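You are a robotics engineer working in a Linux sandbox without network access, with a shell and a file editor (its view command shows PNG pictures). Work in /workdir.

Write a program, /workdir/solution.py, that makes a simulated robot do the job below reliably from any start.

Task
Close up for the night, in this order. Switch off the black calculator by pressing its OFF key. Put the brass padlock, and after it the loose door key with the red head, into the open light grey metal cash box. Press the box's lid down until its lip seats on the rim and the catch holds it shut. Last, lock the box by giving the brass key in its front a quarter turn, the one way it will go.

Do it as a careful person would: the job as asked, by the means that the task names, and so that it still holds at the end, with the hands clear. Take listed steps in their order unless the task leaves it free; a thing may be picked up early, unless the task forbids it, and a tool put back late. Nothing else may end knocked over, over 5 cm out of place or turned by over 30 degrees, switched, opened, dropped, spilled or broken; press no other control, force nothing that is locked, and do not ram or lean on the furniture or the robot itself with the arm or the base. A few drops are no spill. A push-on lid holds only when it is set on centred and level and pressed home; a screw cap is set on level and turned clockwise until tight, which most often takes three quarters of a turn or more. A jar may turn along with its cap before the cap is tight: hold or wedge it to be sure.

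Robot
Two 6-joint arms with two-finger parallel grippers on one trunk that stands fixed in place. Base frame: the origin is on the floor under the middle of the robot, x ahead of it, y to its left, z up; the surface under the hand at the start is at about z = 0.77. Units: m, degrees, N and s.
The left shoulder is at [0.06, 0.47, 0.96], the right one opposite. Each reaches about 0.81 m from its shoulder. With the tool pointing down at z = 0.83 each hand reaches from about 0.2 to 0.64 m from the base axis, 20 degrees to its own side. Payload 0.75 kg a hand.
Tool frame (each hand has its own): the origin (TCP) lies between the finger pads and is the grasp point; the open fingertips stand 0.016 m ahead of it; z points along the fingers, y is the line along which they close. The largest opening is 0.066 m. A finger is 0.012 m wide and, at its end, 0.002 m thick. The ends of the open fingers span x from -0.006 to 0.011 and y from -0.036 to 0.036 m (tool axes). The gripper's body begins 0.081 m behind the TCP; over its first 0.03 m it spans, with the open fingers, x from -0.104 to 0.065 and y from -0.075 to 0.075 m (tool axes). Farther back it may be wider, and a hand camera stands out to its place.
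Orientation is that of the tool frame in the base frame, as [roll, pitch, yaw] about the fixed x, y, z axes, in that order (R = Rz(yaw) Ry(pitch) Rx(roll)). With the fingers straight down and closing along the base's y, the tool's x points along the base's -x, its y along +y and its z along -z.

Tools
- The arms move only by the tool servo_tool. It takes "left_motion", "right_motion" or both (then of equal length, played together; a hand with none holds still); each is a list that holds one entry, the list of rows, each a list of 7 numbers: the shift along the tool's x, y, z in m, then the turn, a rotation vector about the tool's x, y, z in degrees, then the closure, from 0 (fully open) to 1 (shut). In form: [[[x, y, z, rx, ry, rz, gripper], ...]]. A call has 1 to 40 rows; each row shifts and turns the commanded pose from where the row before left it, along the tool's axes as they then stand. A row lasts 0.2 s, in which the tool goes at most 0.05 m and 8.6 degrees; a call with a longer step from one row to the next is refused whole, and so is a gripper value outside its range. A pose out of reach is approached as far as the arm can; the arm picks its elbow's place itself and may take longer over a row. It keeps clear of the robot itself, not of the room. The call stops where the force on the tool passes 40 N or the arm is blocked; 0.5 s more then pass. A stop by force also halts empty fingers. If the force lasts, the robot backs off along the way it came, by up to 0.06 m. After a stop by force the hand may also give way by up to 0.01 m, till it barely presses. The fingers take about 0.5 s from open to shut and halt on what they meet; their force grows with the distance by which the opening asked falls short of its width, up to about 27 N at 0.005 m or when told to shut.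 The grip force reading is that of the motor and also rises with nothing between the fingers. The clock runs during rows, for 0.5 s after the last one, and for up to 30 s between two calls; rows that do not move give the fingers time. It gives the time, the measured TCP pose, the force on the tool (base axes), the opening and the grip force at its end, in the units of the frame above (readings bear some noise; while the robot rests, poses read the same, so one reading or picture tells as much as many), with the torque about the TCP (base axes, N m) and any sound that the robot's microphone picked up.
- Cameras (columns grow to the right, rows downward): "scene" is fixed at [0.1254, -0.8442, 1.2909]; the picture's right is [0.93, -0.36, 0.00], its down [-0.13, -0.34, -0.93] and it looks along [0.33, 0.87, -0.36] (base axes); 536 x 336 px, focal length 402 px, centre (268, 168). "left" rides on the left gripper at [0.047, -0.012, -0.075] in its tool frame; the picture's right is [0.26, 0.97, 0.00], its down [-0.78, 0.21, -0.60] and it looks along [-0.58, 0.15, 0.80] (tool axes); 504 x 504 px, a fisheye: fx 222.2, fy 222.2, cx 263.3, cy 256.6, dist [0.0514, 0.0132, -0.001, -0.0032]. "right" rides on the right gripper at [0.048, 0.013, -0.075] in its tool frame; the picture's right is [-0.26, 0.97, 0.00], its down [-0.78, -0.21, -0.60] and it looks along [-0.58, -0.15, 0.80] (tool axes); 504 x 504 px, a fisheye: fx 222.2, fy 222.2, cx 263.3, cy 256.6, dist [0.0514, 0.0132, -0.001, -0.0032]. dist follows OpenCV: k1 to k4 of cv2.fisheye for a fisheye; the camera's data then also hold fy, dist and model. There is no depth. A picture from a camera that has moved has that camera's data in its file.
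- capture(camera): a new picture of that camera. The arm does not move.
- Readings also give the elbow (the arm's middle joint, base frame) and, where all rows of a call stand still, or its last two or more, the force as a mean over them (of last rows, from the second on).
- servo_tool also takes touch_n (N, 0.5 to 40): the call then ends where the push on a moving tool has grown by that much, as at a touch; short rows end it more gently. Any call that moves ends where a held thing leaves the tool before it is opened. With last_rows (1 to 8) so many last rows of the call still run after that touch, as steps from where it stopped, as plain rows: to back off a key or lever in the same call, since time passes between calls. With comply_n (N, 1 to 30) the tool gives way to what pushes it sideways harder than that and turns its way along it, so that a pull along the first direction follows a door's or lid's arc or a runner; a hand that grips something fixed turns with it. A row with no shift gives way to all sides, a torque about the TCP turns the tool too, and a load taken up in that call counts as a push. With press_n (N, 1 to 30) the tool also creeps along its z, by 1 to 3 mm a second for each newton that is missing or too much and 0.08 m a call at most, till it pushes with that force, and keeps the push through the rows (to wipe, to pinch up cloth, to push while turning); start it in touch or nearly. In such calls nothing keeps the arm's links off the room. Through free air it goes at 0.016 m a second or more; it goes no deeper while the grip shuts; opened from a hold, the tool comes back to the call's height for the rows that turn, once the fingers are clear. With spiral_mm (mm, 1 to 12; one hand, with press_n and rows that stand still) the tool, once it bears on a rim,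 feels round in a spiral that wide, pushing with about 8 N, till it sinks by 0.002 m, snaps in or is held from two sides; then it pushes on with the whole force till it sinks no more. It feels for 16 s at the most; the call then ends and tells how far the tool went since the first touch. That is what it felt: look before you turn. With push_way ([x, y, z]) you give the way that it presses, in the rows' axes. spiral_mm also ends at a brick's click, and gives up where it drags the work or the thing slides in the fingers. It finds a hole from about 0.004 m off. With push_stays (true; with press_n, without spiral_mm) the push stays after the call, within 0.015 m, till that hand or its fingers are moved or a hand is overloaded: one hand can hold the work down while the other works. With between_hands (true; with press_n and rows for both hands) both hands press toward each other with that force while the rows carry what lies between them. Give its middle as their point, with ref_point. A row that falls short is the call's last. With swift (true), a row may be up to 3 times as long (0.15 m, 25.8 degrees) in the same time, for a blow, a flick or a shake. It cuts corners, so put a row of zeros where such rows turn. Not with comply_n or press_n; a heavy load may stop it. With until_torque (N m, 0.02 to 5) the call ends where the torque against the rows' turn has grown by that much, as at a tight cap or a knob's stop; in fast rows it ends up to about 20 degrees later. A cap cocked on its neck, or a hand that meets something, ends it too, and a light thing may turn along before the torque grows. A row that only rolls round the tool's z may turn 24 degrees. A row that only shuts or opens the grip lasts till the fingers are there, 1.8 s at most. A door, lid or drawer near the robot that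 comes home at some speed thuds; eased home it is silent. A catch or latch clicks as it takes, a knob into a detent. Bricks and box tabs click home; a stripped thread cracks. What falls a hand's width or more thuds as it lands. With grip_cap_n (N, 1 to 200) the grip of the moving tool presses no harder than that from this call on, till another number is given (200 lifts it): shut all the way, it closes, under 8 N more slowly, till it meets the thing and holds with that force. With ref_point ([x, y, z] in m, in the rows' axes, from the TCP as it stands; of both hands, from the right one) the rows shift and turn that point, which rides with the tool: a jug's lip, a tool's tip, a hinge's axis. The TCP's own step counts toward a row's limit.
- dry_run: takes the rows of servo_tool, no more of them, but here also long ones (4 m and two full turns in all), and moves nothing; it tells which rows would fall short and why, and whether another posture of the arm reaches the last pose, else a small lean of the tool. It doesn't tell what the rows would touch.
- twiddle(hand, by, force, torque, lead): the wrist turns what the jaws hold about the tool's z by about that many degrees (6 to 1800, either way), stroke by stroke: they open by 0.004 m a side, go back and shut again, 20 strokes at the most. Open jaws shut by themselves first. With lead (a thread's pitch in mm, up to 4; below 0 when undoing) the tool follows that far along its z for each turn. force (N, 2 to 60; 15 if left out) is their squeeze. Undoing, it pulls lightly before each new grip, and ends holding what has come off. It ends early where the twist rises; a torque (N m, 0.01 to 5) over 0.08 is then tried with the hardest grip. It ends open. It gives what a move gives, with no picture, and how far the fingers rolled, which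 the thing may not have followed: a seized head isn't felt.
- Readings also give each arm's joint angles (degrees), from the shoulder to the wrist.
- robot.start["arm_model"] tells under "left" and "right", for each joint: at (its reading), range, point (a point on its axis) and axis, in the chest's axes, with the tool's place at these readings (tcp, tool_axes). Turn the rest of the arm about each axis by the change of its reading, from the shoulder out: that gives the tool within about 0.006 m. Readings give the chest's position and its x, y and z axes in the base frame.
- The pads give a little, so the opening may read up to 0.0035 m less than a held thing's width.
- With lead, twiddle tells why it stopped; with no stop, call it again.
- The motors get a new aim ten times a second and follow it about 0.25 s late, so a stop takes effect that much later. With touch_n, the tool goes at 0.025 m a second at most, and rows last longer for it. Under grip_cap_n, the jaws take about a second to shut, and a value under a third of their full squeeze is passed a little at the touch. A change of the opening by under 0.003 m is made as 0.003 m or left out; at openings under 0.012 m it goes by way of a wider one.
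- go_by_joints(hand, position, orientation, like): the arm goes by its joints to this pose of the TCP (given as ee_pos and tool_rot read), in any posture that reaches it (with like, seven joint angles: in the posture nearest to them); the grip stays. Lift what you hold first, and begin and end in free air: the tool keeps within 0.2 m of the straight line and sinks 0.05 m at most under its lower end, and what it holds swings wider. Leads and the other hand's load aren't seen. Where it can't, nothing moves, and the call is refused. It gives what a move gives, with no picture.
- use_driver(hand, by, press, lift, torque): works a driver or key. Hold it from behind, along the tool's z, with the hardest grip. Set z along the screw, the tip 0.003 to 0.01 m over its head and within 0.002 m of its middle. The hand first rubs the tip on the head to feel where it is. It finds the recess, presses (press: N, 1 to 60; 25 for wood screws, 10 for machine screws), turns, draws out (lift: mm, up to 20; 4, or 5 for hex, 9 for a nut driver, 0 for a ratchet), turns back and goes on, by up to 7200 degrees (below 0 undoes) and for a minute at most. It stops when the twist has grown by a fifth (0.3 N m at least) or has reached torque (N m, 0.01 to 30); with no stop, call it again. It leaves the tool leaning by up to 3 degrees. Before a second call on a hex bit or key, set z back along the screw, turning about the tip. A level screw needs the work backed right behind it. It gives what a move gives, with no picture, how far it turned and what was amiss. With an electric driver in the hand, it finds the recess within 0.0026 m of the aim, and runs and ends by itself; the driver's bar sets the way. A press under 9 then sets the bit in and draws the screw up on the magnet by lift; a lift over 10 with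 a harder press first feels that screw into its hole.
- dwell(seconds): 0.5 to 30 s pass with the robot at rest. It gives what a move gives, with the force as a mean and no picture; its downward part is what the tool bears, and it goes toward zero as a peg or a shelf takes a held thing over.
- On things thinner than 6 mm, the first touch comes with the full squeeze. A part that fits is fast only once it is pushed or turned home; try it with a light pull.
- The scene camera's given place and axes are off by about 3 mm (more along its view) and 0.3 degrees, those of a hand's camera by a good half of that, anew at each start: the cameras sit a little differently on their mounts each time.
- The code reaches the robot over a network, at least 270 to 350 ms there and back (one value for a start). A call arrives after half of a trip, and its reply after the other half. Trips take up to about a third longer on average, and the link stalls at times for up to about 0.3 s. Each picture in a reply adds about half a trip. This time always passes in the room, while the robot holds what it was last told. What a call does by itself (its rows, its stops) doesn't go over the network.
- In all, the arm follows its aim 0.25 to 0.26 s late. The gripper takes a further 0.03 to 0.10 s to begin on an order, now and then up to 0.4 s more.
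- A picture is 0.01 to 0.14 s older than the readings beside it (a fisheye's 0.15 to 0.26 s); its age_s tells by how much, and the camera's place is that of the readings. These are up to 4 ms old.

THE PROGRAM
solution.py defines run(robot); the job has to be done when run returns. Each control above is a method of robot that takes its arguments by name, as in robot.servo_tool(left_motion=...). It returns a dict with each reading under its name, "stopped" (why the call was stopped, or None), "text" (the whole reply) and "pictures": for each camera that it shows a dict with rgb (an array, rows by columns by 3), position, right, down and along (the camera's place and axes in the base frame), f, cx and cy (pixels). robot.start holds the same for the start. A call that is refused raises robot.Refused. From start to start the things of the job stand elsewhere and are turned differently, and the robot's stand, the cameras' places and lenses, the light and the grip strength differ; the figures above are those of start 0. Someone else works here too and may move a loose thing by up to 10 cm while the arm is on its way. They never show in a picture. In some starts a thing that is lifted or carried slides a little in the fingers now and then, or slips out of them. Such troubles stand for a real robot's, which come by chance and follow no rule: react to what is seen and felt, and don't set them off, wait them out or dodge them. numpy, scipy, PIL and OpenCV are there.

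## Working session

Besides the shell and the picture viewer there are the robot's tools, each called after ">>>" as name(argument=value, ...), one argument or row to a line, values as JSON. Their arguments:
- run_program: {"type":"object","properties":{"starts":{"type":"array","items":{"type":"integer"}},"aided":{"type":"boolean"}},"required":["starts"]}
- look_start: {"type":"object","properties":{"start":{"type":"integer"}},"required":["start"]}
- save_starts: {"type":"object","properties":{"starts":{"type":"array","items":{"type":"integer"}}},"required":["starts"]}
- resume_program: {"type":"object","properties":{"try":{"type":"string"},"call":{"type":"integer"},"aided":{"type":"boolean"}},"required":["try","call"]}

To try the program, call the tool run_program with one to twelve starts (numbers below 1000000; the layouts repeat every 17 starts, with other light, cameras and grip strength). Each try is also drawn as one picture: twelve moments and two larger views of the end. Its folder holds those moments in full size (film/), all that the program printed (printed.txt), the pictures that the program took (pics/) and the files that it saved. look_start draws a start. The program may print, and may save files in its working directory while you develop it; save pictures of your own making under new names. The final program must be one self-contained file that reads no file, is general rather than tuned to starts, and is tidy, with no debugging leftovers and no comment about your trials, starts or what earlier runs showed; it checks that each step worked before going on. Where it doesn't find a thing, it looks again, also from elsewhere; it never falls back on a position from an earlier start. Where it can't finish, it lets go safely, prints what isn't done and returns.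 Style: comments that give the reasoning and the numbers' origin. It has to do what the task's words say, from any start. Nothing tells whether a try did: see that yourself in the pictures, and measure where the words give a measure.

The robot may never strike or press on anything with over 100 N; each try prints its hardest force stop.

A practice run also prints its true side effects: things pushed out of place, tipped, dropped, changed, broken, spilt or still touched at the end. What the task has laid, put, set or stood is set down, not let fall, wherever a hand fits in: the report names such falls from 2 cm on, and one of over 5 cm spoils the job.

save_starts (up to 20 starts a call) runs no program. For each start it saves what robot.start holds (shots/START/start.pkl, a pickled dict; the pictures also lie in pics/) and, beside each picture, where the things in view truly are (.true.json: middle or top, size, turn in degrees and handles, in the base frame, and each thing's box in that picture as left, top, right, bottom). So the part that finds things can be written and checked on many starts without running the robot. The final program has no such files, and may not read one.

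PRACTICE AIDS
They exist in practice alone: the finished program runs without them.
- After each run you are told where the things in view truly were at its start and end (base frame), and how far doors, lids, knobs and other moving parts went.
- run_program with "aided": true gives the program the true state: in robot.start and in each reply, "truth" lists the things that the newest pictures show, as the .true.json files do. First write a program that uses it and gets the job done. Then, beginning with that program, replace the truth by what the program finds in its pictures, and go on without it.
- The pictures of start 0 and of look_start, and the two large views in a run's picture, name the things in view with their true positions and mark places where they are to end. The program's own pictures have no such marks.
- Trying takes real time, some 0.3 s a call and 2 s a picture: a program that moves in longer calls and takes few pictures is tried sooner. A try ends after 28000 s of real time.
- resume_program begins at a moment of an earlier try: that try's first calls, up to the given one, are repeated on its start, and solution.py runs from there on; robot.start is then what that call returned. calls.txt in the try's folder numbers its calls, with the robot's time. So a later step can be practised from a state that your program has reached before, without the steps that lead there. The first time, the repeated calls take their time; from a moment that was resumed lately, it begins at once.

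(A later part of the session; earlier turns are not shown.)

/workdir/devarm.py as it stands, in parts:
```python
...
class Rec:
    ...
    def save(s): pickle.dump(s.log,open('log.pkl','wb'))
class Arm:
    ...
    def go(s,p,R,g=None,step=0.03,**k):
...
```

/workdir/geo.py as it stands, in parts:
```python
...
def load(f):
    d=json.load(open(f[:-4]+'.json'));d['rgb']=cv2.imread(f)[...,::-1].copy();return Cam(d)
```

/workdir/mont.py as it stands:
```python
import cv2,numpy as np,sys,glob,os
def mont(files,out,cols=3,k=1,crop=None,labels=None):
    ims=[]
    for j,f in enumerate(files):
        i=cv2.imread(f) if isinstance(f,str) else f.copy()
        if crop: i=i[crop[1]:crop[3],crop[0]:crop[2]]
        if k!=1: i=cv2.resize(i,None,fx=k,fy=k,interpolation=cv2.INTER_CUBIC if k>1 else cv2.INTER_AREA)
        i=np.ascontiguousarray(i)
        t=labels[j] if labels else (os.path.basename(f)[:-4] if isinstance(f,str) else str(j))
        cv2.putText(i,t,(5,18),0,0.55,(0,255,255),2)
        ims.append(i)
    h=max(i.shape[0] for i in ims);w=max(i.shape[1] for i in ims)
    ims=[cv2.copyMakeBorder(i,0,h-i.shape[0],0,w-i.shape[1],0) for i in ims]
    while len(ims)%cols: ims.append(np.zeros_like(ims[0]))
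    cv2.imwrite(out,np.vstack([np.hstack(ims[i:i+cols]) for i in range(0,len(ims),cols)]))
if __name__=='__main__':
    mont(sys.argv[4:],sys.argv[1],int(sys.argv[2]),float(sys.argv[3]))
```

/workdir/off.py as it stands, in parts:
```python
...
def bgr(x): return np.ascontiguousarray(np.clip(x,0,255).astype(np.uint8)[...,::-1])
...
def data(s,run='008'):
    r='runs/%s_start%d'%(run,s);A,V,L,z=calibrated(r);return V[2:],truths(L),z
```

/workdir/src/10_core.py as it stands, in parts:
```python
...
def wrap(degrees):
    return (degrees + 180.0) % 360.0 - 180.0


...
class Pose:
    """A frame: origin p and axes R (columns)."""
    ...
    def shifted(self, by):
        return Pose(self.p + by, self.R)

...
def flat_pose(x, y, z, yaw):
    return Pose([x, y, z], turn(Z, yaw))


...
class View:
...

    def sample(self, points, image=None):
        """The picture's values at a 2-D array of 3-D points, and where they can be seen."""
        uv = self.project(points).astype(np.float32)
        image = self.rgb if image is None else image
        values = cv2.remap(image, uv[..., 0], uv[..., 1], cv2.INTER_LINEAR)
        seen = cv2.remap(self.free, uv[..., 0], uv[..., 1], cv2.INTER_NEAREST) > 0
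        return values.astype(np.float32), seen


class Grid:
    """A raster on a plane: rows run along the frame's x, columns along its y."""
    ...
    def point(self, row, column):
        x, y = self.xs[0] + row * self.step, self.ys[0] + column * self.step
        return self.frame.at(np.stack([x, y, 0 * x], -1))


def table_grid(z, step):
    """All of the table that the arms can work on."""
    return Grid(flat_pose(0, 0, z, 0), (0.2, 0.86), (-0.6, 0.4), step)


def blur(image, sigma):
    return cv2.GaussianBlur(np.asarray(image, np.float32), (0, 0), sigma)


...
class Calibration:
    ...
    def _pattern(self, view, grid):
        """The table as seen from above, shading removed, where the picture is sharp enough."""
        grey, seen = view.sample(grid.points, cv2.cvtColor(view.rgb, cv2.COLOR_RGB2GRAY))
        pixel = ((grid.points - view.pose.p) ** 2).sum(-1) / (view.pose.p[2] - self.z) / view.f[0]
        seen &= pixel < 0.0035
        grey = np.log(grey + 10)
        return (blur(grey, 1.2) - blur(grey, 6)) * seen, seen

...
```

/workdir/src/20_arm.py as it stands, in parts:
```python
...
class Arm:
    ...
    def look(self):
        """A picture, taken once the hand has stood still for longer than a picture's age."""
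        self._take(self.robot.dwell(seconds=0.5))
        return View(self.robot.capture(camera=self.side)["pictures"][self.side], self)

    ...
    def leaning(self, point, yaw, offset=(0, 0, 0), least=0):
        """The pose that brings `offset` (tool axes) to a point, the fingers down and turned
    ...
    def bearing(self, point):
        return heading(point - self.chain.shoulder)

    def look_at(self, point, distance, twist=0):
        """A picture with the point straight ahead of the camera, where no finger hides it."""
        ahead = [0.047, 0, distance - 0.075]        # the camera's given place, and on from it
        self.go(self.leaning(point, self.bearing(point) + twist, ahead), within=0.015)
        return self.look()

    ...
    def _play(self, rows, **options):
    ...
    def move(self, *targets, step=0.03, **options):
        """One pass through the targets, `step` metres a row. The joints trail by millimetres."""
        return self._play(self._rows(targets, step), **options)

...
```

View /workdir/v/a.png

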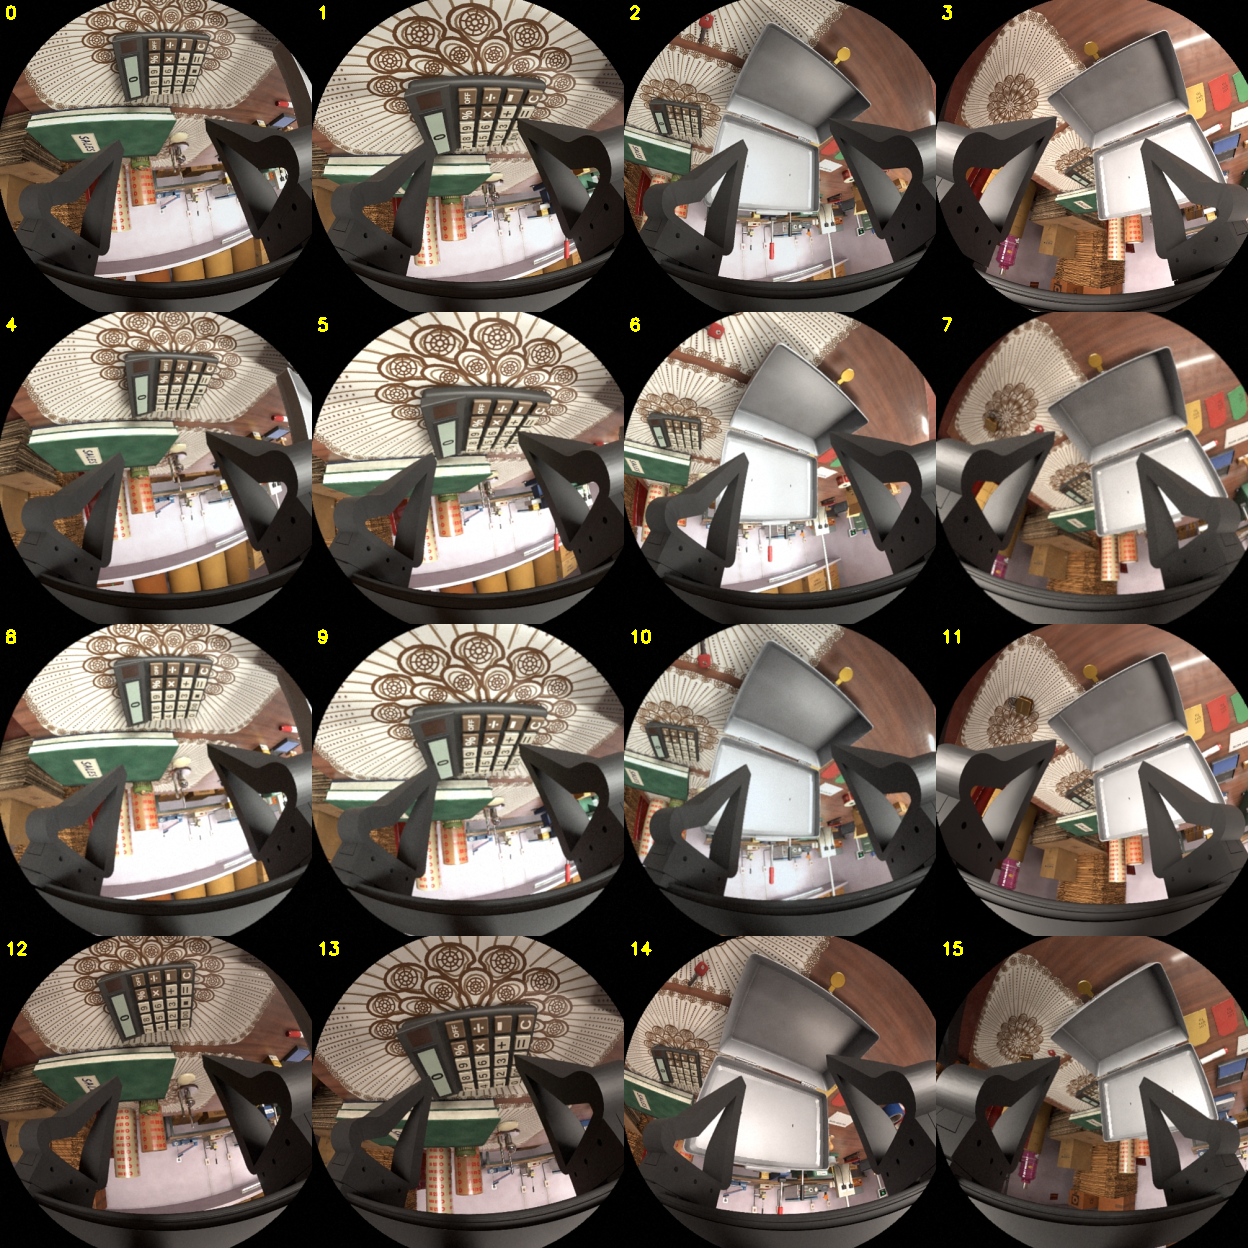

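```bash
cd /workdir && cat > /tmp/a.py <<'E'
from off import *
ims=[]
for s in (17,18,19,20,22,23,24):
    V,T,z=data(s);row=[]
    for n,i,h,dy in(('padlock',11,.012,0),('door key',13,.002,90)):
        p=T[n];v=V[i];g=Grid(flat_pose(*p['centre'][:2],z+h,p['yaw']+dy),(-.04,.04),(-.05,.05),.0007)
        im,seen=v.sample(g.points);r,gg,b=im.transpose(2,0,1);S=im.sum(2)+20
        red,yel=(r-gg)/S,(gg-b)/S;white=np.percentile(S,90)
        G=lambda x:bgr(np.dstack([x*255]*3))
        warm=(r-b)/white
        ims+=[bgr(im),G(yel/.16) if n=='padlock' else G((red-2*yel)/.2),G(.4+warm*6),G(.4+(S/white+ (red+yel)*3-1)*1.2)]
mont(ims,'v/a.png',8,1)
E
python3 -c "exec(open('/tmp/a.py').read())"
```

```text
(no output)
```

View /workdir/v/a.png

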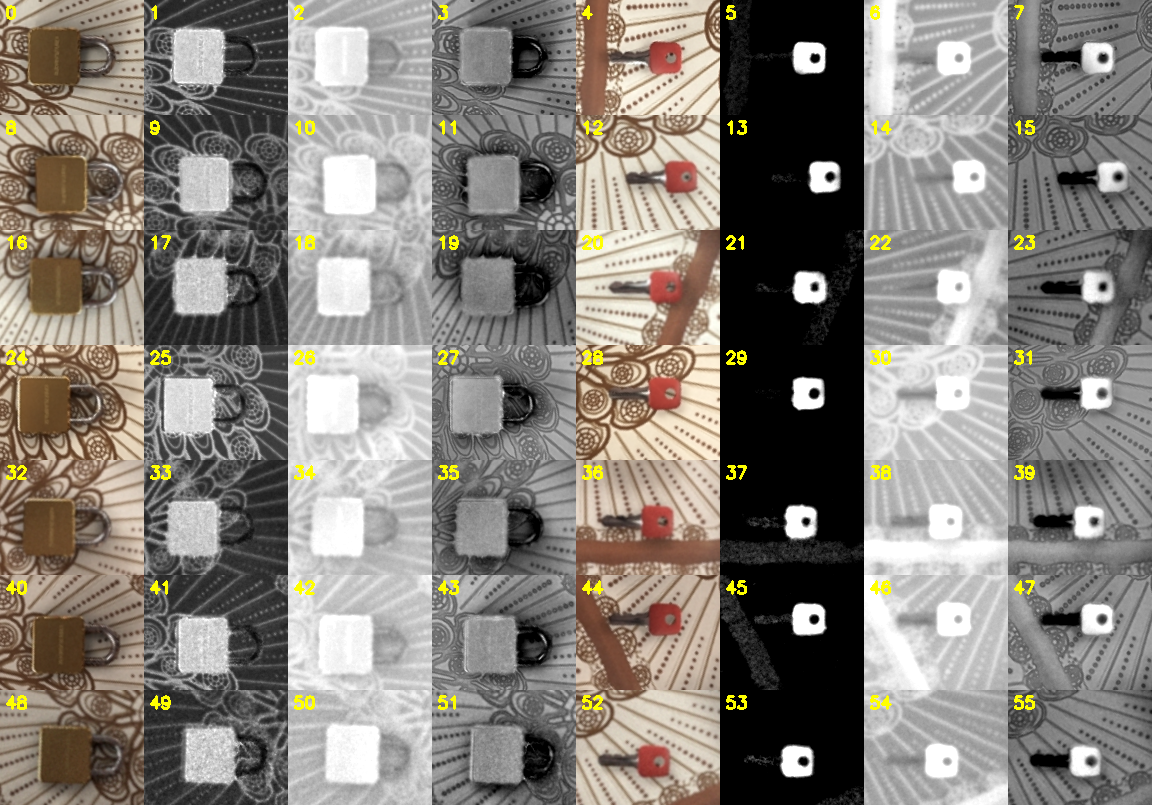

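```bash
cd /workdir && cat > src/30_things.py <<'E'
# -------------------------------------------------------------------- things

def colours(rgb):
    """Brightness, and the shares by which red exceeds green and green exceeds blue.

    As (red, yellow): lace (0.02, 0.03) with brown (0.13, 0.08), wood (0.16, 0.07),
    brass (0.13, 0.15 or more), the key's head (0.28, 0.03). Colour casts add up to 0.02.
    """
    total = rgb.sum(-1) + 20
    return total / 3, (rgb[..., 0] - rgb[..., 1]) / total, (rgb[..., 1] - rgb[..., 2]) / total


def ramp(value, low, high):
    return np.clip((value - low) / (high - low), 0, 1)


def brass(rgb):
    _, red, yellow = colours(rgb)
    return ramp(yellow - red / 2, 0.03, 0.07)


def steel(rgb, seen):
    """Steel is dark without being brown, which nothing on the lace or the wood is."""
    light, red, yellow = colours(rgb)
    return ramp(light / np.percentile(light[seen], 90) + 3 * (red + yellow), 0.85, 0.5)


def inside(x, y, x_range, y_range):
    return (x > x_range[0]) & (x < x_range[1]) & (y > y_range[0]) & (y < y_range[1])


class Thing:
    """A thing that is found by matching its top with a drawing of it.

    `features` turns a picture into layers, and `drawing` gives the same layers for points
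    x, y (mm, in the thing's frame), with a mask of the points that count. `top` is the height
    of the drawn face over what the thing lies on, `radius` the drawing's, `middle` the place
    to look at, and `likeness` the least correlation that counts as the thing.
    """

    middle = np.zeros(3)

    def _drawn(self, yaw, step):
        half = np.arange(-round(self.radius / step), round(self.radius / step) + 1) * step * 1000
        c, s = np.cos(np.radians(yaw)), np.sin(np.radians(yaw))
        a, b = np.meshgrid(half, half, indexing="ij")
        layers, mask = self.drawing(c * a + s * b, c * b - s * a)
        return [blur(layer, 0.8) for layer in layers], mask.astype(np.float32)

    def _scores(self, layers, seen, yaw, step):
        """Correlation with the drawing at each place, over the points that can be seen."""
        def total(image, kernel):
            return cv2.filter2D(image, -1, kernel, borderType=cv2.BORDER_CONSTANT)

        drawn, mask = self._drawn(yaw, step)
        count = np.maximum(total(seen, mask), 1)
        both = 0
        here = total(seen * sum(layer ** 2 for layer in layers), mask)
        there = total(seen, mask * sum(layer ** 2 for layer in drawn))
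        for layer, wanted in zip(layers, drawn):
            a, b = total(seen * layer, mask), total(seen, mask * wanted)
            both = both + total(seen * layer, mask * wanted) - a * b / count
            here, there = here - a * a / count, there - b * b / count
        # A faint likeness is noise, and a small part in view proves little.
        share = np.clip(there / there.max(), 0, 1) * count / mask.sum()
        score = both / np.sqrt(np.maximum(here, there / 3) * there + 1e-3 * count)
        return np.nan_to_num(score) * ramp(share, 0.1, 0.4)

    def _best(self, view, grid, yaws):
        rgb, seen = view.sample(grid.points)
        seen &= view.pixel_size(grid.points) < 0.004
        if seen.sum() < 100:
            return 0.0, grid.frame
        layers = [blur(layer, 0.8) for layer in self.features(rgb, seen)]
        with np.errstate(invalid="ignore", divide="ignore"):
            scores = np.array([self._scores(layers, seen.astype(np.float32), yaw, grid.step)
                               for yaw in yaws])
        k, row, column = np.unravel_index(scores.argmax(), scores.shape)
        return scores.max(), flat_pose(*grid.point(row, column), yaws[k])

    def match(self, view, floor, near=None, within=0.12):
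        """The best likeness in a view and the pose for it: anywhere, or around a point."""
        z = floor + self.top
        if near is None:
            grid = table_grid(z, 0.0025)
        else:
            span = np.array([-1, 1]) * (within + self.radius)
            grid = Grid(flat_pose(near[0], near[1], z, 0), span, span, 0.002)
        _, pose = self._best(view, grid, np.arange(-180, 180, 10))
        span = np.array([-1, 1]) * (self.radius + 0.008)
        grid = Grid(flat_pose(*pose.p, 0), span, span, 0.0007)
        return self._best(view, grid, pose.yaw + np.arange(-9, 10, 1.5))


class Calculator(Thing):
    """Its origin is the top of the OFF key: the corner key next to the display's end."""

    name, top, radius, likeness = "calculator", 0.018, 0.125, 0.6
    middle = np.array([0.042, 0.005, 0])

    def features(self, rgb, seen):
        light, red, _ = colours(rgb)
        return [np.log(light), 5 * red]

    def drawing(self, x, y):
        # Five keys along x and four along y, measured from above: 18 by 15.5, 21.2 and 20.8 apart.
        along, across = np.round(x / 21.2), np.round(y / 20.8)
        keys = (inside(along, across, (-1, 5), (-1, 4))
                & inside(x - 21.2 * along, y - 20.8 * across, (-9, 9), (-7.7, 7.7)))
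        brown = keys & ((along == 0) | ((along == 1) & (across < 2)))
        display = inside(x, y, (14, 92), (-45, -25))
        light = np.select([brown, keys | display], [115, 175], 60)
        red = np.select([brown, keys, display], [0.08, 0.02, -0.02], 0.01)
        return [np.log(light), 5 * red], inside(x, y, (-14, 97), (-54, 70))


class Padlock(Thing):
    """Its origin is the middle of the brass body; x points away from the shackle."""

    name, top, radius, likeness = "padlock", 0.014, 0.056, 0.6
    width = 0.040

    def features(self, rgb, seen):
        return [brass(rgb), 0.6 * steel(rgb, seen)]

    def drawing(self, x, y):
        body = inside(x, y, (-17.5, 17.5), (-20, 20))
        shackle = (x < -17.5) & (np.abs(np.hypot(np.minimum(x + 31, 0), y) - 10.5) < 3.5)
        return [body, 0.6 * shackle], inside(x, y, (-48, 28), (-30, 30))


class DoorKey(Thing):
    """Its origin is the middle of the red head; x points away from the blade."""

    name, top, radius, likeness = "door key", 0.0025, 0.05, 0.6
    width = 0.022

    def features(self, rgb, seen):
        _, red, yellow = colours(rgb)
        return [ramp(red - 2 * yellow, 0.05, 0.15), 0.6 * steel(rgb, seen)]

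    def drawing(self, x, y):
        head = (x ** 4 + y ** 4 < 11.3 ** 4) & (np.hypot(x - 3, y) > 3.5)
        blade = inside(x, y, (-38, -11), (-4, 4))
        return [head, 0.6 * blade], inside(x, y, (-44, 21), (-21, 21))


E
python3 - <<'E'
s=open('/workdir/src/10_core.py').read()
s=s.replace('''        pixel = ((grid.points - view.pose.p) ** 2).sum(-1) / (view.pose.p[2] - self.z) / view.f[0]
        seen &= pixel < 0.0035
''','''        seen &= view.pixel_size(grid.points) < 0.0035
''')
s=s.replace('''    def sample(self, points, image=None):''','''    def pixel_size(self, points):
        """The length that a pixel covers on a level face at these points."""
        rays = self.pose.p - points
        return (rays ** 2).sum(-1) / np.maximum(rays[..., 2], 1e-3) / self.f[0]

    def sample(self, points, image=None):''')
open('/workdir/src/10_core.py','w').write(s)
E
cat > /tmp/a.py <<'E'
from off import *
def true(T,n,z):
    if n=='calculator': return flat_pose(*T['off key']['centre'][:2],z,9)
    p=T[n]
    if n=='padlock': return flat_pose(*p['centre'][:2],z,p['yaw']-90)@Pose([.0135,0,0],np.eye(3))
    return flat_pose(*p['centre'][:2],z,p['yaw']+180)@Pose([.014,0,0],np.eye(3))
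for th,idx in ((Calculator(),(4,6,7,8,9,10)),(Padlock(),(4,5,6,7,8,11,12)),(DoorKey(),(4,5,6,7,8,13,14))):
  print(th.name,idx)
  for s in range(17,26):
    V,T,z=data(s);t=true(T,th.name,z);o='';t0=time.time()
    for i in idx:
        sc,p=th.match(V[i],z,None if i<9 else t.p);d=(p.p-t.p)*1000
        o+='%.2f %4.0f %4.0f %4.0f | '%(sc,d[0],d[1],wrap(p.yaw-t.yaw))
    print(s,o,'%.0fs'%(time.time()-t0),flush=True)
E
python3 -c "exec(open('/tmp/a.py').read())"
```

```text
calculator (4, 6, 7, 8, 9, 10)
17 0.61  -11   -2    1 | 0.38 -441  -56  -25 | 0.45   89 -208   75 | 0.76    0    1   -0 | 0.78    1    2   -0 | 0.76    1    2   -0 |  15s
18 0.47 -245 -257   22 | 0.54   -1   34    1 | 0.42   94 -216   72 | 0.73    3   14    1 | 0.75    4   13    1 | 0.70    4   13    1 |  16s
19 0.74   -5    2    1 | 0.40 -445 -104  -18 | 0.39  -19   41    2 | 0.78   -2    2    1 | 0.79   -2    2    1 | 0.77   -2    2    1 |  16s
20 0.41 -255 -279   14 | 0.82   -8    3   -0 | 0.75   -9    3   -0 | 0.74   -8    3   -0 | 0.76   -8    3   -0 | 0.73   -8    3   -0 |  17s
21 0.76   -5   -7   -0 | 0.40  -19   88   -4 | 0.42  -14   66  -18 | 0.78   -3   -7   -0 | 0.82   -2   -7   -0 | 0.80   -2   -7   -0 |  16s
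22 0.44  -17  -12   -0 | 0.40 -444  -82  -24 | 0.43   83 -223   72 | 0.77    1   -9   -0 | 0.79    1   -9   -0 | 0.78    1   -9   -0 |  16s
23 0.79   -4  -10   -0 | 0.37 -155 -168  -12 | 0.42   83 -200   76 | 0.82   -3  -10   -0 | 0.82   -4  -10   -0 | 0.81   -4  -10   -0 |  16s
24 0.77   -1  -17   -2 | 0.35 -288  -72 -102 | 0.40   -6   58   -6 | 0.78    2  -17   -0 | 0.79    2  -18   -0 | 0.79    1  -16   -2 |  16s
25 0.78    5    6    1 | 0.38  -12  118  -12 | 0.45   99 -182   80 | 0.79    6    6    1 | 0.81    6    6    1 | 0.77    5    6    1 |  15s
padlock (4, 5, 6, 7, 8, 11, 12)
17 0.94   -1    1   -0 | 0.90   -1   -1   -3 | 0.92    1    2    0 | 0.93    2   -0   -2 | 0.35  433   67 -117 | 0.95    0   -0   -2 | 0.94    1   -0   -2 |  11s
18 0.91    5    9   -2 | 0.75  116 -394  -74 | 0.92    5   11   -1 | 0.90    6    7  -88 | 0.39  493 -100   69 | 0.94    5    9    2 | 0.85    6    8   -2 |  11s
19 0.77   40  188   70 | 0.70    4    2 -169 | 0.92   -1   -1   -0 | 0.29  451 -281  -20 | 0.38  488 -117  -36 | 0.94   -2   -2    1 | 0.94   -2   -2   -0 |  11s
20 0.91   -5    0    0 | 0.64   83 -428   74 | 0.89   -5    2    0 | 0.52  425 -180  174 | 0.46  460 -198  -70 | 0.93   -6    0    0 | 0.93   -6    2    0 |  11s
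21 0.83   -3   -6  -96 | 0.88    1   -5   -1 | 0.91    2   -4   -0 | 0.35  478 -368 -128 | 0.40  513 -144 -126 | 0.94   -0   -4   -0 | 0.93    0   -4   -2 |  11s
22 0.90    3   -7   -4 | 0.90    2   -7   -4 | 0.94    3   -5   -4 | 0.18   68   65   16 | 0.41  443  -77  129 | 0.92    3   -6   -2 | 0.93    4   -6   -1 |  11s
23 0.88   -4   -8   -3 | 0.85   -5   -9   -6 | 0.89   -4   -6    2 | 0.93   -2   -8   -3 | 0.48  424   78  134 | 0.94   -4   -8   -2 | 0.93   -5   -8   -2 |  11s
24 0.91    4   -9   -5 | 0.60   -0  -17  -95 | 0.91    5   -7   -2 | 0.83    2  -14 -102 | 0.39  549  -60 -145 | 0.93    4   -8   -4 | 0.91    4   -8   -2 |  11s
25 0.91    5    3   -0 | 0.74   12    4  -94 | 0.92    5    4   -4 | 0.88    7    1  180 | 0.44  498   21   75 | 0.93    4    3   -1 | 0.84    5    3   -1 |  11s
door key (4, 5, 6, 7, 8, 13, 14)
17 0.51  -90 -457   87 | 0.93   -1   -1    1 | 0.96    2    1    0 | 0.92    1   -0   -0 | 0.92    2   -0   -1 | 0.97    1    0   -1 | 0.97    1    0   -1 |  11s
18 0.59 -231  164   81 | 0.87    3    7    5 | 0.94    4    9    1 | 0.69    4    7    1 | 0.51  186 -309  -85 | 0.95    4    9    2 | 0.94    3    8    2 |  11s
19 0.49 -155 -423  -89 | 0.85   -2   -1   94 | 0.95   -1    1    1 | 0.87   -2   -0    2 | 0.95   -1   -1   -2 | 0.97   -1   -1    0 | 0.96   -1   -1    0 |  11s
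20 0.85   -7    1    0 | 0.86   -8   -0    0 | 0.94   -7    1    0 | 0.60  -51 -331  133 | 0.69  361 -297 -162 | 0.96   -7    1    0 | 0.96   -7    1    0 |  11s
21 0.70  183 -333   70 | 0.86   -3   -6   -2 | 0.91   -1   -4   -2 | 0.87   -2   -5   -2 | 0.62    4   -9    4 | 0.96   -1   -5   -2 | 0.96   -1   -5   -2 |  11s
22 0.69 -266   63   90 | 0.47  102 -338  -26 | 0.95    3   -8    0 | 0.87    3   -9   -3 | 0.92    3   -9    0 | 0.97    3   -8    0 | 0.96    3   -9    0 |  11s
23 0.94   -2   -9   -2 | 0.93   -3   -9   -2 | 0.94   -2   -8    2 | 0.95   -2   -9   -2 | 0.96   -1   -9   -2 | 0.97   -3   -9    0 | 0.96   -3   -9    2 |  11s
24 0.63  210 -331 -154 | 0.54    2  -19   -4 | 0.94    4  -13   -2 | 0.84    4  -14   -2 | 0.48   78 -452 -154 | 0.97    4  -13   -1 | 0.96    5  -13   -1 |  11s
25 0.90    4    4    5 | 0.92    4    3    2 | 0.93    5    5    2 | 0.90    5    3    6 | 0.60    9    1 -164 | 0.96    5    4    4 | 0.98    5    4    2 |  11s
```

```bash
cd /workdir && cat > /tmp/a.py <<'E'
from off import *
ims=[];lab=[]
for s in (17,20,23,24):
    V,T,z=data(s);b=T['cash box']['centre']
    for i in (1,3,15,16,17):
        v=V[i];g=Grid(flat_pose(b[0],b[1],z+.054,0),(-.15,.12),(-.16,.16),.00125)
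        im,seen=v.sample(g.points);ims.append(bgr(im*(.5+.5*seen[...,None])));lab.append('%d %d'%(s,i))
mont(ims,'v/a.png',5,1,labels=lab)
E
python3 -c "exec(open('/tmp/a.py').read())"
```

```text
(no output)
```

View /workdir/v/a.png

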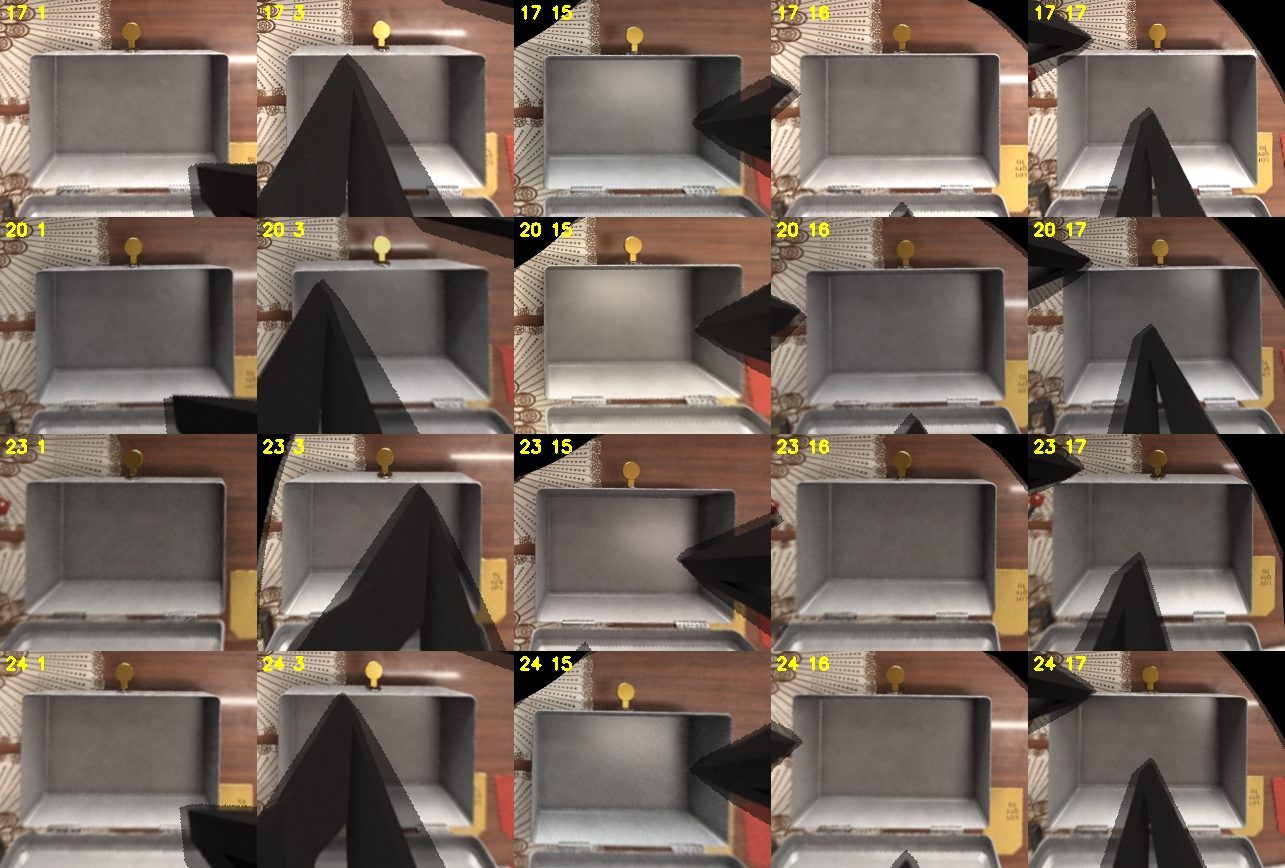

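```bash
cd /workdir && cat >> src/30_things.py <<'E'
def grey(rgb):
    _, red, yellow = colours(rgb)
    return ramp(red + yellow, 0.16, 0.03)


class OpenBox(Thing):
    """Its origin is the middle of the rim; x points from the key to the hinge."""

    name, top, radius, likeness = "cash box", 0.054, 0.195, 0.7

    def features(self, rgb, seen):
        return [grey(rgb), brass(rgb)]

    def drawing(self, x, y):
        rim = inside(x, y, (-83, 200), (-123, 123))
        return [rim, np.hypot(x + 106, y) < 11], inside(x, y, (-122, 50), (-146, 146))


class Bow(Thing):
    """The round, flat grip of the box's key, before the box's front; x points at the box."""

    name, top, radius, likeness = "box's key", 0.0345, 0.085, 0.7

    def features(self, rgb, seen):
        return [0.3 * grey(rgb), brass(rgb)]

    def drawing(self, x, y):
        bow = (np.hypot(x, y) < 11.7) | inside(x, y, (0, 20), (-4, 4))
        lock = inside(x, y, (13, 30), (-12, 12))
        return [0.3 * (x > 21), bow], inside(x, y, (-22, 40), (-70, 70)) & ~lock


E
sed -i 's/"padlock", 0.014, 0.056, 0.6/"padlock", 0.014, 0.056, 0.8/; s/"door key", 0.0025, 0.05, 0.6/"door key", 0.0025, 0.05, 0.8/; s/0.018, 0.125, 0.6/0.018, 0.125, 0.62/' src/30_things.py
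cat > /tmp/a.py <<'E'
from off import *
for th,idx in ((OpenBox(),(0,1,2,3,6,15,16,17)),(Bow(),(0,1,2,3,15,16,17))):
  print(th.name,idx)
  for s in range(17,26):
    V,T,z=data(s);b=T['cash box']['centre'];t=flat_pose(b[0]-(.108 if isinstance(th,Bow) else 0),b[1],z,0);o='';t0=time.time()
    for i in idx:
        sc,p=th.match(V[i],z,None if i<9 else t.p);d=(p.p-t.p)*1000
        o+='%.2f %4.0f %4.0f %4.0f | '%(sc,d[0],d[1],wrap(p.yaw-t.yaw))
    print(s,o,'%.0fs'%(time.time()-t0),flush=True)
E
python3 -c "exec(open('/tmp/a.py').read())"; cut -c1-110 runs/008_start17/calls.txt | sed -n 26,45p
```

```text
cash box (0, 1, 2, 3, 6, 15, 16, 17)
17 0.79  -11    2    0 | 0.81   -5    1    0 | 0.79  -18    0    0 | 0.76  -10   -1    0 | 0.70 -151 -179    0 | 0.82    0   -2    0 | 0.81   -2    0   -2 | 0.82   -5    2    0 |  37s
18 0.76  -12    6    0 | 0.80   -8    7    0 | 0.73  -18    7    0 | 0.88   29   44  -92 | 0.72 -131 -352   97 | 0.77   -2    6    2 | 0.81   -1    6    0 | 0.83   -4    5    0 |  38s
19 0.79  -14    1    0 | 0.80   -9    1    0 | 0.78  -21    1    2 | 0.74  -14   -3    0 | 0.77  -15 -327   97 | 0.77   -6   -3    0 | 0.81   -5    1    0 | 0.82   -8    0    0 |  37s
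20 0.75  -13    8    2 | 0.80   -8    8    0 | 0.72  -20    6    0 | 0.88   27   48  -92 | 0.67 -142 -350   93 | 0.85   -9   -1    0 | 0.80   -4    8    0 | 0.82   -6    8    2 |  38s
21 0.78  -13   -4   -2 | 0.81   -8   -5   -3 | 0.76  -20   -5   -2 | 0.73  -13   -8   -2 | 0.85 -140 -333   90 | 0.81   -2  -10   -2 | 0.81   -5   -6   -3 | 0.79   -9   -6   -2 |  38s
22 0.76  -18   -5   -2 | 0.78  -12   -4   -2 | 0.76  -25   -4    0 | 0.75   28   31  -90 | 0.74 -136 -345   93 | 0.80    2  -11   -2 | 0.80   -7   -4   -2 | 0.81  -11   -6   -2 |  39s
23 0.75   85   38  -92 | 0.81  -15   -3   -2 | 0.79  -29   -3   -2 | 0.76  -20   -6   -2 | 0.82   -1  -11   -2 | 0.85   -0  -12   -2 | 0.81  -13   -4   -2 | 0.78  -18   -4   -2 |  37s
24 0.78  -25  -10   -2 | 0.80  -19  -10   -2 | 0.77  -33  -10   -2 | 0.75  -23  -13    0 | 0.75  -11 -340   96 | 0.80    6  -16   -2 | 0.81  -15  -10   -2 | 0.83  -16  -11   -2 |  36s
25 0.78  -10    5    0 | 0.81   -5    4   -2 | 0.78  -17    5    0 | 0.75  -11    2    0 | 0.83 -133 -324   92 | 0.80    0    0    0 | 0.80   -4    5   -2 | 0.77   -8    4    0 |  37s
box's key (0, 1, 2, 3, 15, 16, 17)
17 0.91   -1    1   -2 | 0.90   -1    1   -4 | 0.90   -1    1    2 | 0.90   -1    1    0 | 0.90    2    2   -3 | 0.90   -0    1   -6 | 0.91    0    1   -3 |  14s
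18 0.89   -3    7    2 | 0.89   -2    7   -2 | 0.89   -2    7   -2 | 0.88   -2    6    2 | 0.91    0    7   -2 | 0.90    2    6   -2 | 0.91    1    6   -2 |  14s
19 0.90   -4    0    2 | 0.90   -3    1   -2 | 0.89   -5    1    2 | 0.88   -4   -1    2 | 0.90   -4   -1   -2 | 0.89   -4    0   -6 | 0.91   -3   -0   -3 |  14s
20 0.89   -3    7    2 | 0.89   -4    7   -4 | 0.88   -4    7   -2 | 0.89   -3    7    2 | 0.90   -8    2   -4 | 0.90   -3    7   -4 | 0.90   -3    7   -4 |  14s
21 0.88   -3   -3   -2 | 0.87   -2   -2   -4 | 0.87   -2   -3    2 | 0.88   -2   -4   -2 | 0.91    1   -4   -2 | 0.88    1   -4   -6 | 0.90    1   -4   -2 |  13s
22 0.90   -6   -3    2 | 0.90   -4   -3   -2 | 0.88   -6   -3    4 | 0.88   -6   -5    2 | 0.90    4   -5   -4 | 0.90   -4   -3   -6 | 0.91   -4   -3   -3 |  14s
23 0.88   -9   -2   -2 | 0.89   -8   -2   -2 | 0.88  -11   -2    2 | 0.90   -9   -3   -2 | 0.93    0   -8   -2 | 0.89   -8   -3   -4 | 0.91   -8   -3   -2 |  14s
24 0.90  -14   -8   -2 | 0.90  -14   -7   -4 | 0.88  -15   -8    2 | 0.89  -14   -9   -2 | 0.90    8  -10   -4 | 0.89  -13   -8   -6 | 0.91  -12   -8   -6 |  14s
25 0.91    1    4    2 | 0.90    2    4   -2 | 0.90   -1    4    2 | 0.90    1    3    2 | 0.91    2    4   -2 | 0.90    1    5   -4 | 0.92    1    4    0 |  14s
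26 47.5 s servo_tool
27 48.8 s dwell
28 49.1 s capture
29 54.0 s servo_tool
30 55.3 s dwell
31 55.5 s capture
32 57.3 s servo_tool
33 58.6 s dwell
34 58.9 s capture
35 60.6 s servo_tool
36 62.6 s servo_tool
37 63.9 s dwell
38 64.2 s capture
39 68.1 s servo_tool
40 69.4 s dwell
41 69.7 s capture
42 71.5 s servo_tool
43 74.8 s servo_tool
44 76.0 s servo_tool
45 77.2 s dwell
```

```bash
cd /workdir && python3 - <<'E'
s=open('src/30_things.py').read()
s=s.replace('''        _, pose = self._best(view, grid, np.arange(-180, 180, 10))
        span = np.array([-1, 1]) * (self.radius + 0.008)
        grid = Grid(flat_pose(*pose.p, 0), span, span, 0.0007)
        return self._best(view, grid, pose.yaw + np.arange(-9, 10, 1.5))
''','''        return self.refine(view, self._best(view, grid, np.arange(-180, 180, 10))[1])

    def refine(self, view, pose):
        span = np.array([-1, 1]) * self.radius * 1.15
        grid = Grid(flat_pose(*pose.p, 0), span, span, max(0.0006, self.radius / 130))
        return self._best(view, grid, pose.yaw + np.arange(-9, 10, 1.5))
''')
a=s.index("class OpenBox")
s=s[:a]+'''class Rim(Thing):
    """The outline of the cash box; x points from the key to the hinge."""

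    top, radius = 0.054, 0.195

    def features(self, rgb, seen):
        return [grey(rgb)]

    def drawing(self, x, y):
        return [inside(x, y, (-83, 83), (-123, 123))], inside(x, y, (-110, 50), (-146, 146))


class CashBox(Thing):
    """Known by the round, flat bow of its key, which is the origin; x points at the box."""

    name, top, radius, likeness = "cash box", 0.0345, 0.085, 0.8
    middle = np.array([0.05, 0, 0])

    def features(self, rgb, seen):
        return [0.3 * grey(rgb), brass(rgb)]

    def drawing(self, x, y):
        bow = (np.hypot(x, y) < 11.7) | inside(x, y, (0, 20), (-4, 4))
        lock = inside(x, y, (13, 30), (-12, 12))
        return [0.3 * (x > 21), bow], inside(x, y, (-22, 40), (-70, 70)) & ~lock

    def refine(self, view, pose):
        """The bow gives the place; the long rim gives the turn more exactly."""
        score, bow = super().refine(view, pose)
        _, rim = Rim().refine(view, self.body(bow).shifted([0, 0, Rim.top]))
        return score, Pose(bow.p, rim.R)

    def body(self, bow):
        """The box's own frame: on the table, under its middle."""
        return Pose(bow.at([0.108, 0, -self.top]), bow.R)


'''
open('src/30_things.py','w').write(s)
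E
cat > dev.py <<'E'
import sys,glob,pickle
exec(''.join(open(f).read() for f in sorted(glob.glob('/workdir/src/*.py'))))
from devarm import Rec
np.set_printoptions(precision=4,suppress=True,linewidth=200)
def setup(robot,run):
    L=pickle.load(open('/workdir/runs/%s/log.pkl'%run,'rb'))
    robot.start={**L[0][2],**robot.start}
    for n,k,o in L[::-1]:
        pass
    l=Arm(robot,'left');r=Arm(robot,'right')
    (l.errors,r.errors),z=pickle.load(open('/workdir/runs/%s/cal.pkl'%run,'rb'))
    T={}
    for n,k,o in L:
        for t in o.get('truth') or []:
            if 'centre' in t: T.setdefault(t['name'],np.array(t['centre']))
    return l,r,z,T
def st(a,ref=0,off=(0,0,0),tag=''):
    o=a.reply
    print(tag,((a.pose.at(off)-ref)*1000).round(1),'F',o[a.side+'_ft_force'],'gap',a.gap,'t',o['clock'],o['stopped'] or '',{k:v for k,v in o.items() if not k.startswith(('left','right','chest','text','clock','stopped','truth','pictures'))} or '')
def wrap_run(main):
    def run(robot):
        robot=Rec(robot)
        try: main(robot)
        finally: robot.save()
    return run
E
cat > solution.py <<'E'
import sys;sys.path.insert(0,'/workdir')
from dev import *
@wrap_run
def run(robot):
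    l,r,z,T=setup(robot,'008_start17')
    C=Calculator();sc,p=C.match(r.look_at(T['off key']+[.04,0,0],.22),z,T['off key']);print(sc,p.p,p.yaw)
    corner=[.008,0,.016]
    at=lambda h:r.leaning(p.p+[0,0,h],r.bearing(p.p),corner)
    r.go(at(.03));sc,p=C.match(r.look(),z,p.p);print(sc,p.p,p.yaw,at(0).R[:,2])
    r.opening=0
    r.go(at(.012),within=.0015);st(r,p.p,corner,'hover')
    down=(r.read.R.T@-Z).tolist()
    r._play([[0]*6]*5,press_n=2,push_way=down);st(r,p.p,corner,'press');print(r.reply['text'][:300])
    r._play([[0]*6]*3);st(r,p.p,corner,'rest')
    r.move(at(.03));st(r,p.p,corner,'up')
    r.opening=OPEN
    r.look_at(p.at(C.middle),.22)
    q=np.array([.45,-.2,z]);tip=[0.0025,0,.016]
    at=lambda h:r.leaning(q+[0,0,h],0,tip)
    r.opening=.04
    r.go(at(.08));r.go(at(.015),within=.002);st(r,q,tip,'hover')
    r._play([[0]*6]*5,press_n=2);st(r,q,tip,'press')
    r._play([[0]*6]*3);st(r,q,tip,'rest')
    r.move(at(.03));st(r,q,tip,'up')
    r.go(at(.015),within=.002);st(r,q,tip,'hover')
    r.move(at(-.01),step=.002,touch_n=5);st(r,q,tip,'touch')
    r._play([[0]*6]*3);st(r,q,tip,'rest')
    r.move(at(.03));st(r,q,tip,'up')
    r.go(at(.008),within=.002);st(r,q,tip,'hover')
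    for i in range(9): r._play([[0,0,.002,0,0,0]]);st(r,q,tip,'step')
    r.move(at(.03));st(r,q,tip,'up')
E
```

```text
(no output)
```

>>> resume_program(
  try="008_start17",
  call=27,
  aided=true,
)

```text
start 17: the program ran to its end; ended at 104 s after 45 calls; force stops 0; side effects: none; picture: runs/009_start17/film.png
truly, at the start (base frame, m): off key middle [0.665, -0.183, 0.787], slid to -0.0 (shut 0.0, open 0.002); padlock middle [0.421, -0.281, 0.779], turned -155.0 degrees; cash box top [0.5, 0.07, 0.775], turned -90.0 degrees; door key middle [0.476, -0.142, 0.772], turned 3.0 degrees; cash box lid middle [0.63, 0.071, 0.905], turned to 105.0 degrees (shut 0.0, open 105.0); cash box key middle [0.393, 0.07, 0.804], turned to 90.0 degrees (shut 0.0, open 90.0); cash box middle [0.5, 0.07, 0.798], turned -90.0 degrees
truly, at the end (base frame, m): off key middle [0.665, -0.183, 0.787], slid to -0.0 (shut 0.0, open 0.002); padlock middle [0.415, -0.284, 0.779], turned -156.0 degrees; cash box top [0.5, 0.07, 0.775], turned -90.0 degrees; door key middle [0.472, -0.146, 0.772], turned 2.0 degrees; cash box lid middle [0.63, 0.071, 0.905], turned to 105.0 degrees (shut 0.0, open 105.0); cash box key middle [0.393, 0.07, 0.804], turned to 90.0 degrees (shut 0.0, open 90.0); lace mat middle [0.365, -0.193, 0.771], turned -89.0 degrees; divide key middle [0.661, -0.162, 0.787], slid to -0.0 (shut 0.0, open 0.002); minus key middle [0.658, -0.141, 0.787], slid to -0.0 (shut 0.0, open 0.002); lace mat middle [0.665, -0.165, 0.771], turned -89.0 degrees; clear key middle [0.655, -0.12, 0.787], slid to -0.0 (shut 0.0, open 0.002); times key middle [0.682, -0.159, 0.787], slid to -0.0 (shut 0.0, open 0.002); percent key middle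 [0.686, -0.179, 0.787], slid to -0.0 (shut 0.0, open 0.002); plus key middle [0.679, -0.138, 0.787], slid to -0.0 (shut 0.0, open 0.002); equals key middle [0.676, -0.117, 0.787], slid to -0.0 (shut 0.0, open 0.002); six key middle [0.704, -0.155, 0.787], slid to -0.0 (shut 0.0, open 0.002)
truly, parts that move: off key slides from 0 (shut) to 2 (open) mm: -0 at the start, -0 to -0 on the way, -0 at the end; cash box lid turns from 0 (shut) to 105 (open) degrees: 105 at the start, 105 to 105 on the way, 105 at the end; cash box key turns from 0 (shut) to 90 (open) degrees: 90 at the start, 90 to 90 on the way, 90 at the end; clear key slides from 0 (shut) to 2 (open) mm: -0 at the start, -0 to -0 on the way, -0 at the end; equals key slides from 0 (shut) to 2 (open) mm: -0 at the start, -0 to -0 on the way, -0 at the end; minus key slides from 0 (shut) to 2 (open) mm: -0 at the start, -0 to -0 on the way, -0 at the end; point key slides from 0 (shut) to 2 (open) mm: -0 at the start, -0 to -0 on the way, -0 at the end; plus key slides from 0 (shut) to 2 (open) mm: -0 at the start, -0 to -0 on the way, -0 at the end
0.78182334 [ 0.6666 -0.1815  0.7878] 8.5
0.7633583 [ 0.6661 -0.1811  0.7878] 8.5 [ 0.4513  0.2151 -0.866 ]
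hover [ 0.   0.2 10.5] F [-15.9, -7.9, -2.6] gap 0.0 t 65.3  
press [ 3.5  2.  12.4] F [-6.3, -2.5, 4.3] gap 0.0 t 67.1  
clock: 67.1
left_ee_pos: [0.3274, 0.359, 1.0455]
left_tool_rot: [-179.8, -0.5, -179.4]
left_ft_force: [2.7, -1.1, -1.1]
left_mean force: [2.83, -1.09, -0.16]
left_torque: [0.0, -0.02, 0.02]
left_finger_gap: 0.0659
left_gripper_force: 0.1
left_joint angles: [22.2, -12.8, 0.0, 106.7, 0.4, 86.4, 22.8]

rest [ 3.5  2.1 11.9] F [-5.0, -3.7, 4.7] gap 0.0 t 68.5  
up [-4.2 -0.7  8.1] F [-8.1, -3.3, -4.4] gap 0.0 t 69.5  
hover [-0.8 -0.  13.4] F [-1.6, -0.5, 4.3] gap 0.04 t 79.6  
press [-0.1 -0.8  7.6] F [0.2, 0.7, 4.7] gap 0.04 t 81.4  
rest [-0.2 -0.9  7.2] F [1.4, 0.5, 4.2] gap 0.04 t 82.8  
up [-5.4 -5.6 10.6] F [3.5, 1.6, -7.1] gap 0.04 t 83.8  
hover [-0.6  0.1 15.2] F [-1.0, -0.9, -7.2] gap 0.04 t 85.8  
touch [ 3.4  2.7 16.3] F [4.8, 3.1, 0.8] gap 0.04 t 87.8 stopped in row 6 (right hand): the force on the tool changed by as much as was asked; the commanded pose now lies on the row's line, as far along as the tool got 
rest [ 3.2  2.7 16.2] F [4.3, 2.6, 1.1] gap 0.04 t 89.2  
up [-5.9 -3.  17.5] F [-0.2, -1.6, -8.1] gap 0.04 t 90.2  
hover [-0.3 -0.4  8. ] F [2.1, 1.2, 3.2] gap 0.04 t 94.4  
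step [-1.  -0.8  6. ] F [4.0, 1.3, 4.6] gap 0.04 t 95.4  
step [-1.6 -1.4  3.4] F [3.7, 1.4, 5.3] gap 0.04 t 96.5  
step [-1.7 -1.2  1.7] F [3.4, 3.1, 7.5] gap 0.0398 t 97.4  
step [-1.6 -1.2  1.6] F [2.5, 2.1, 10.7] gap 0.0398 t 98.4  
step [-1.4 -1.   1.5] F [-0.3, 0.2, 13.4] gap 0.0397 t 99.4  
step [-1.  -1.   1.6] F [-1.7, -0.7, 15.8] gap 0.0397 t 100.4  
step [-0.6 -0.8  1.6] F [-6.6, -4.2, 17.4] gap 0.0397 t 101.4  
step [-0.3 -0.5  1.5] F [-2.6, -1.5, 20.1] gap 0.0397 t 102.4  
step [ 0.  -0.2  1.5] F [-6.1, -4.0, 21.7] gap 0.0398 t 103.4  
up [-6.7 -4.8  2.2] F [0.8, 0.6, -6.7] gap 0.0402 t 104.3
```

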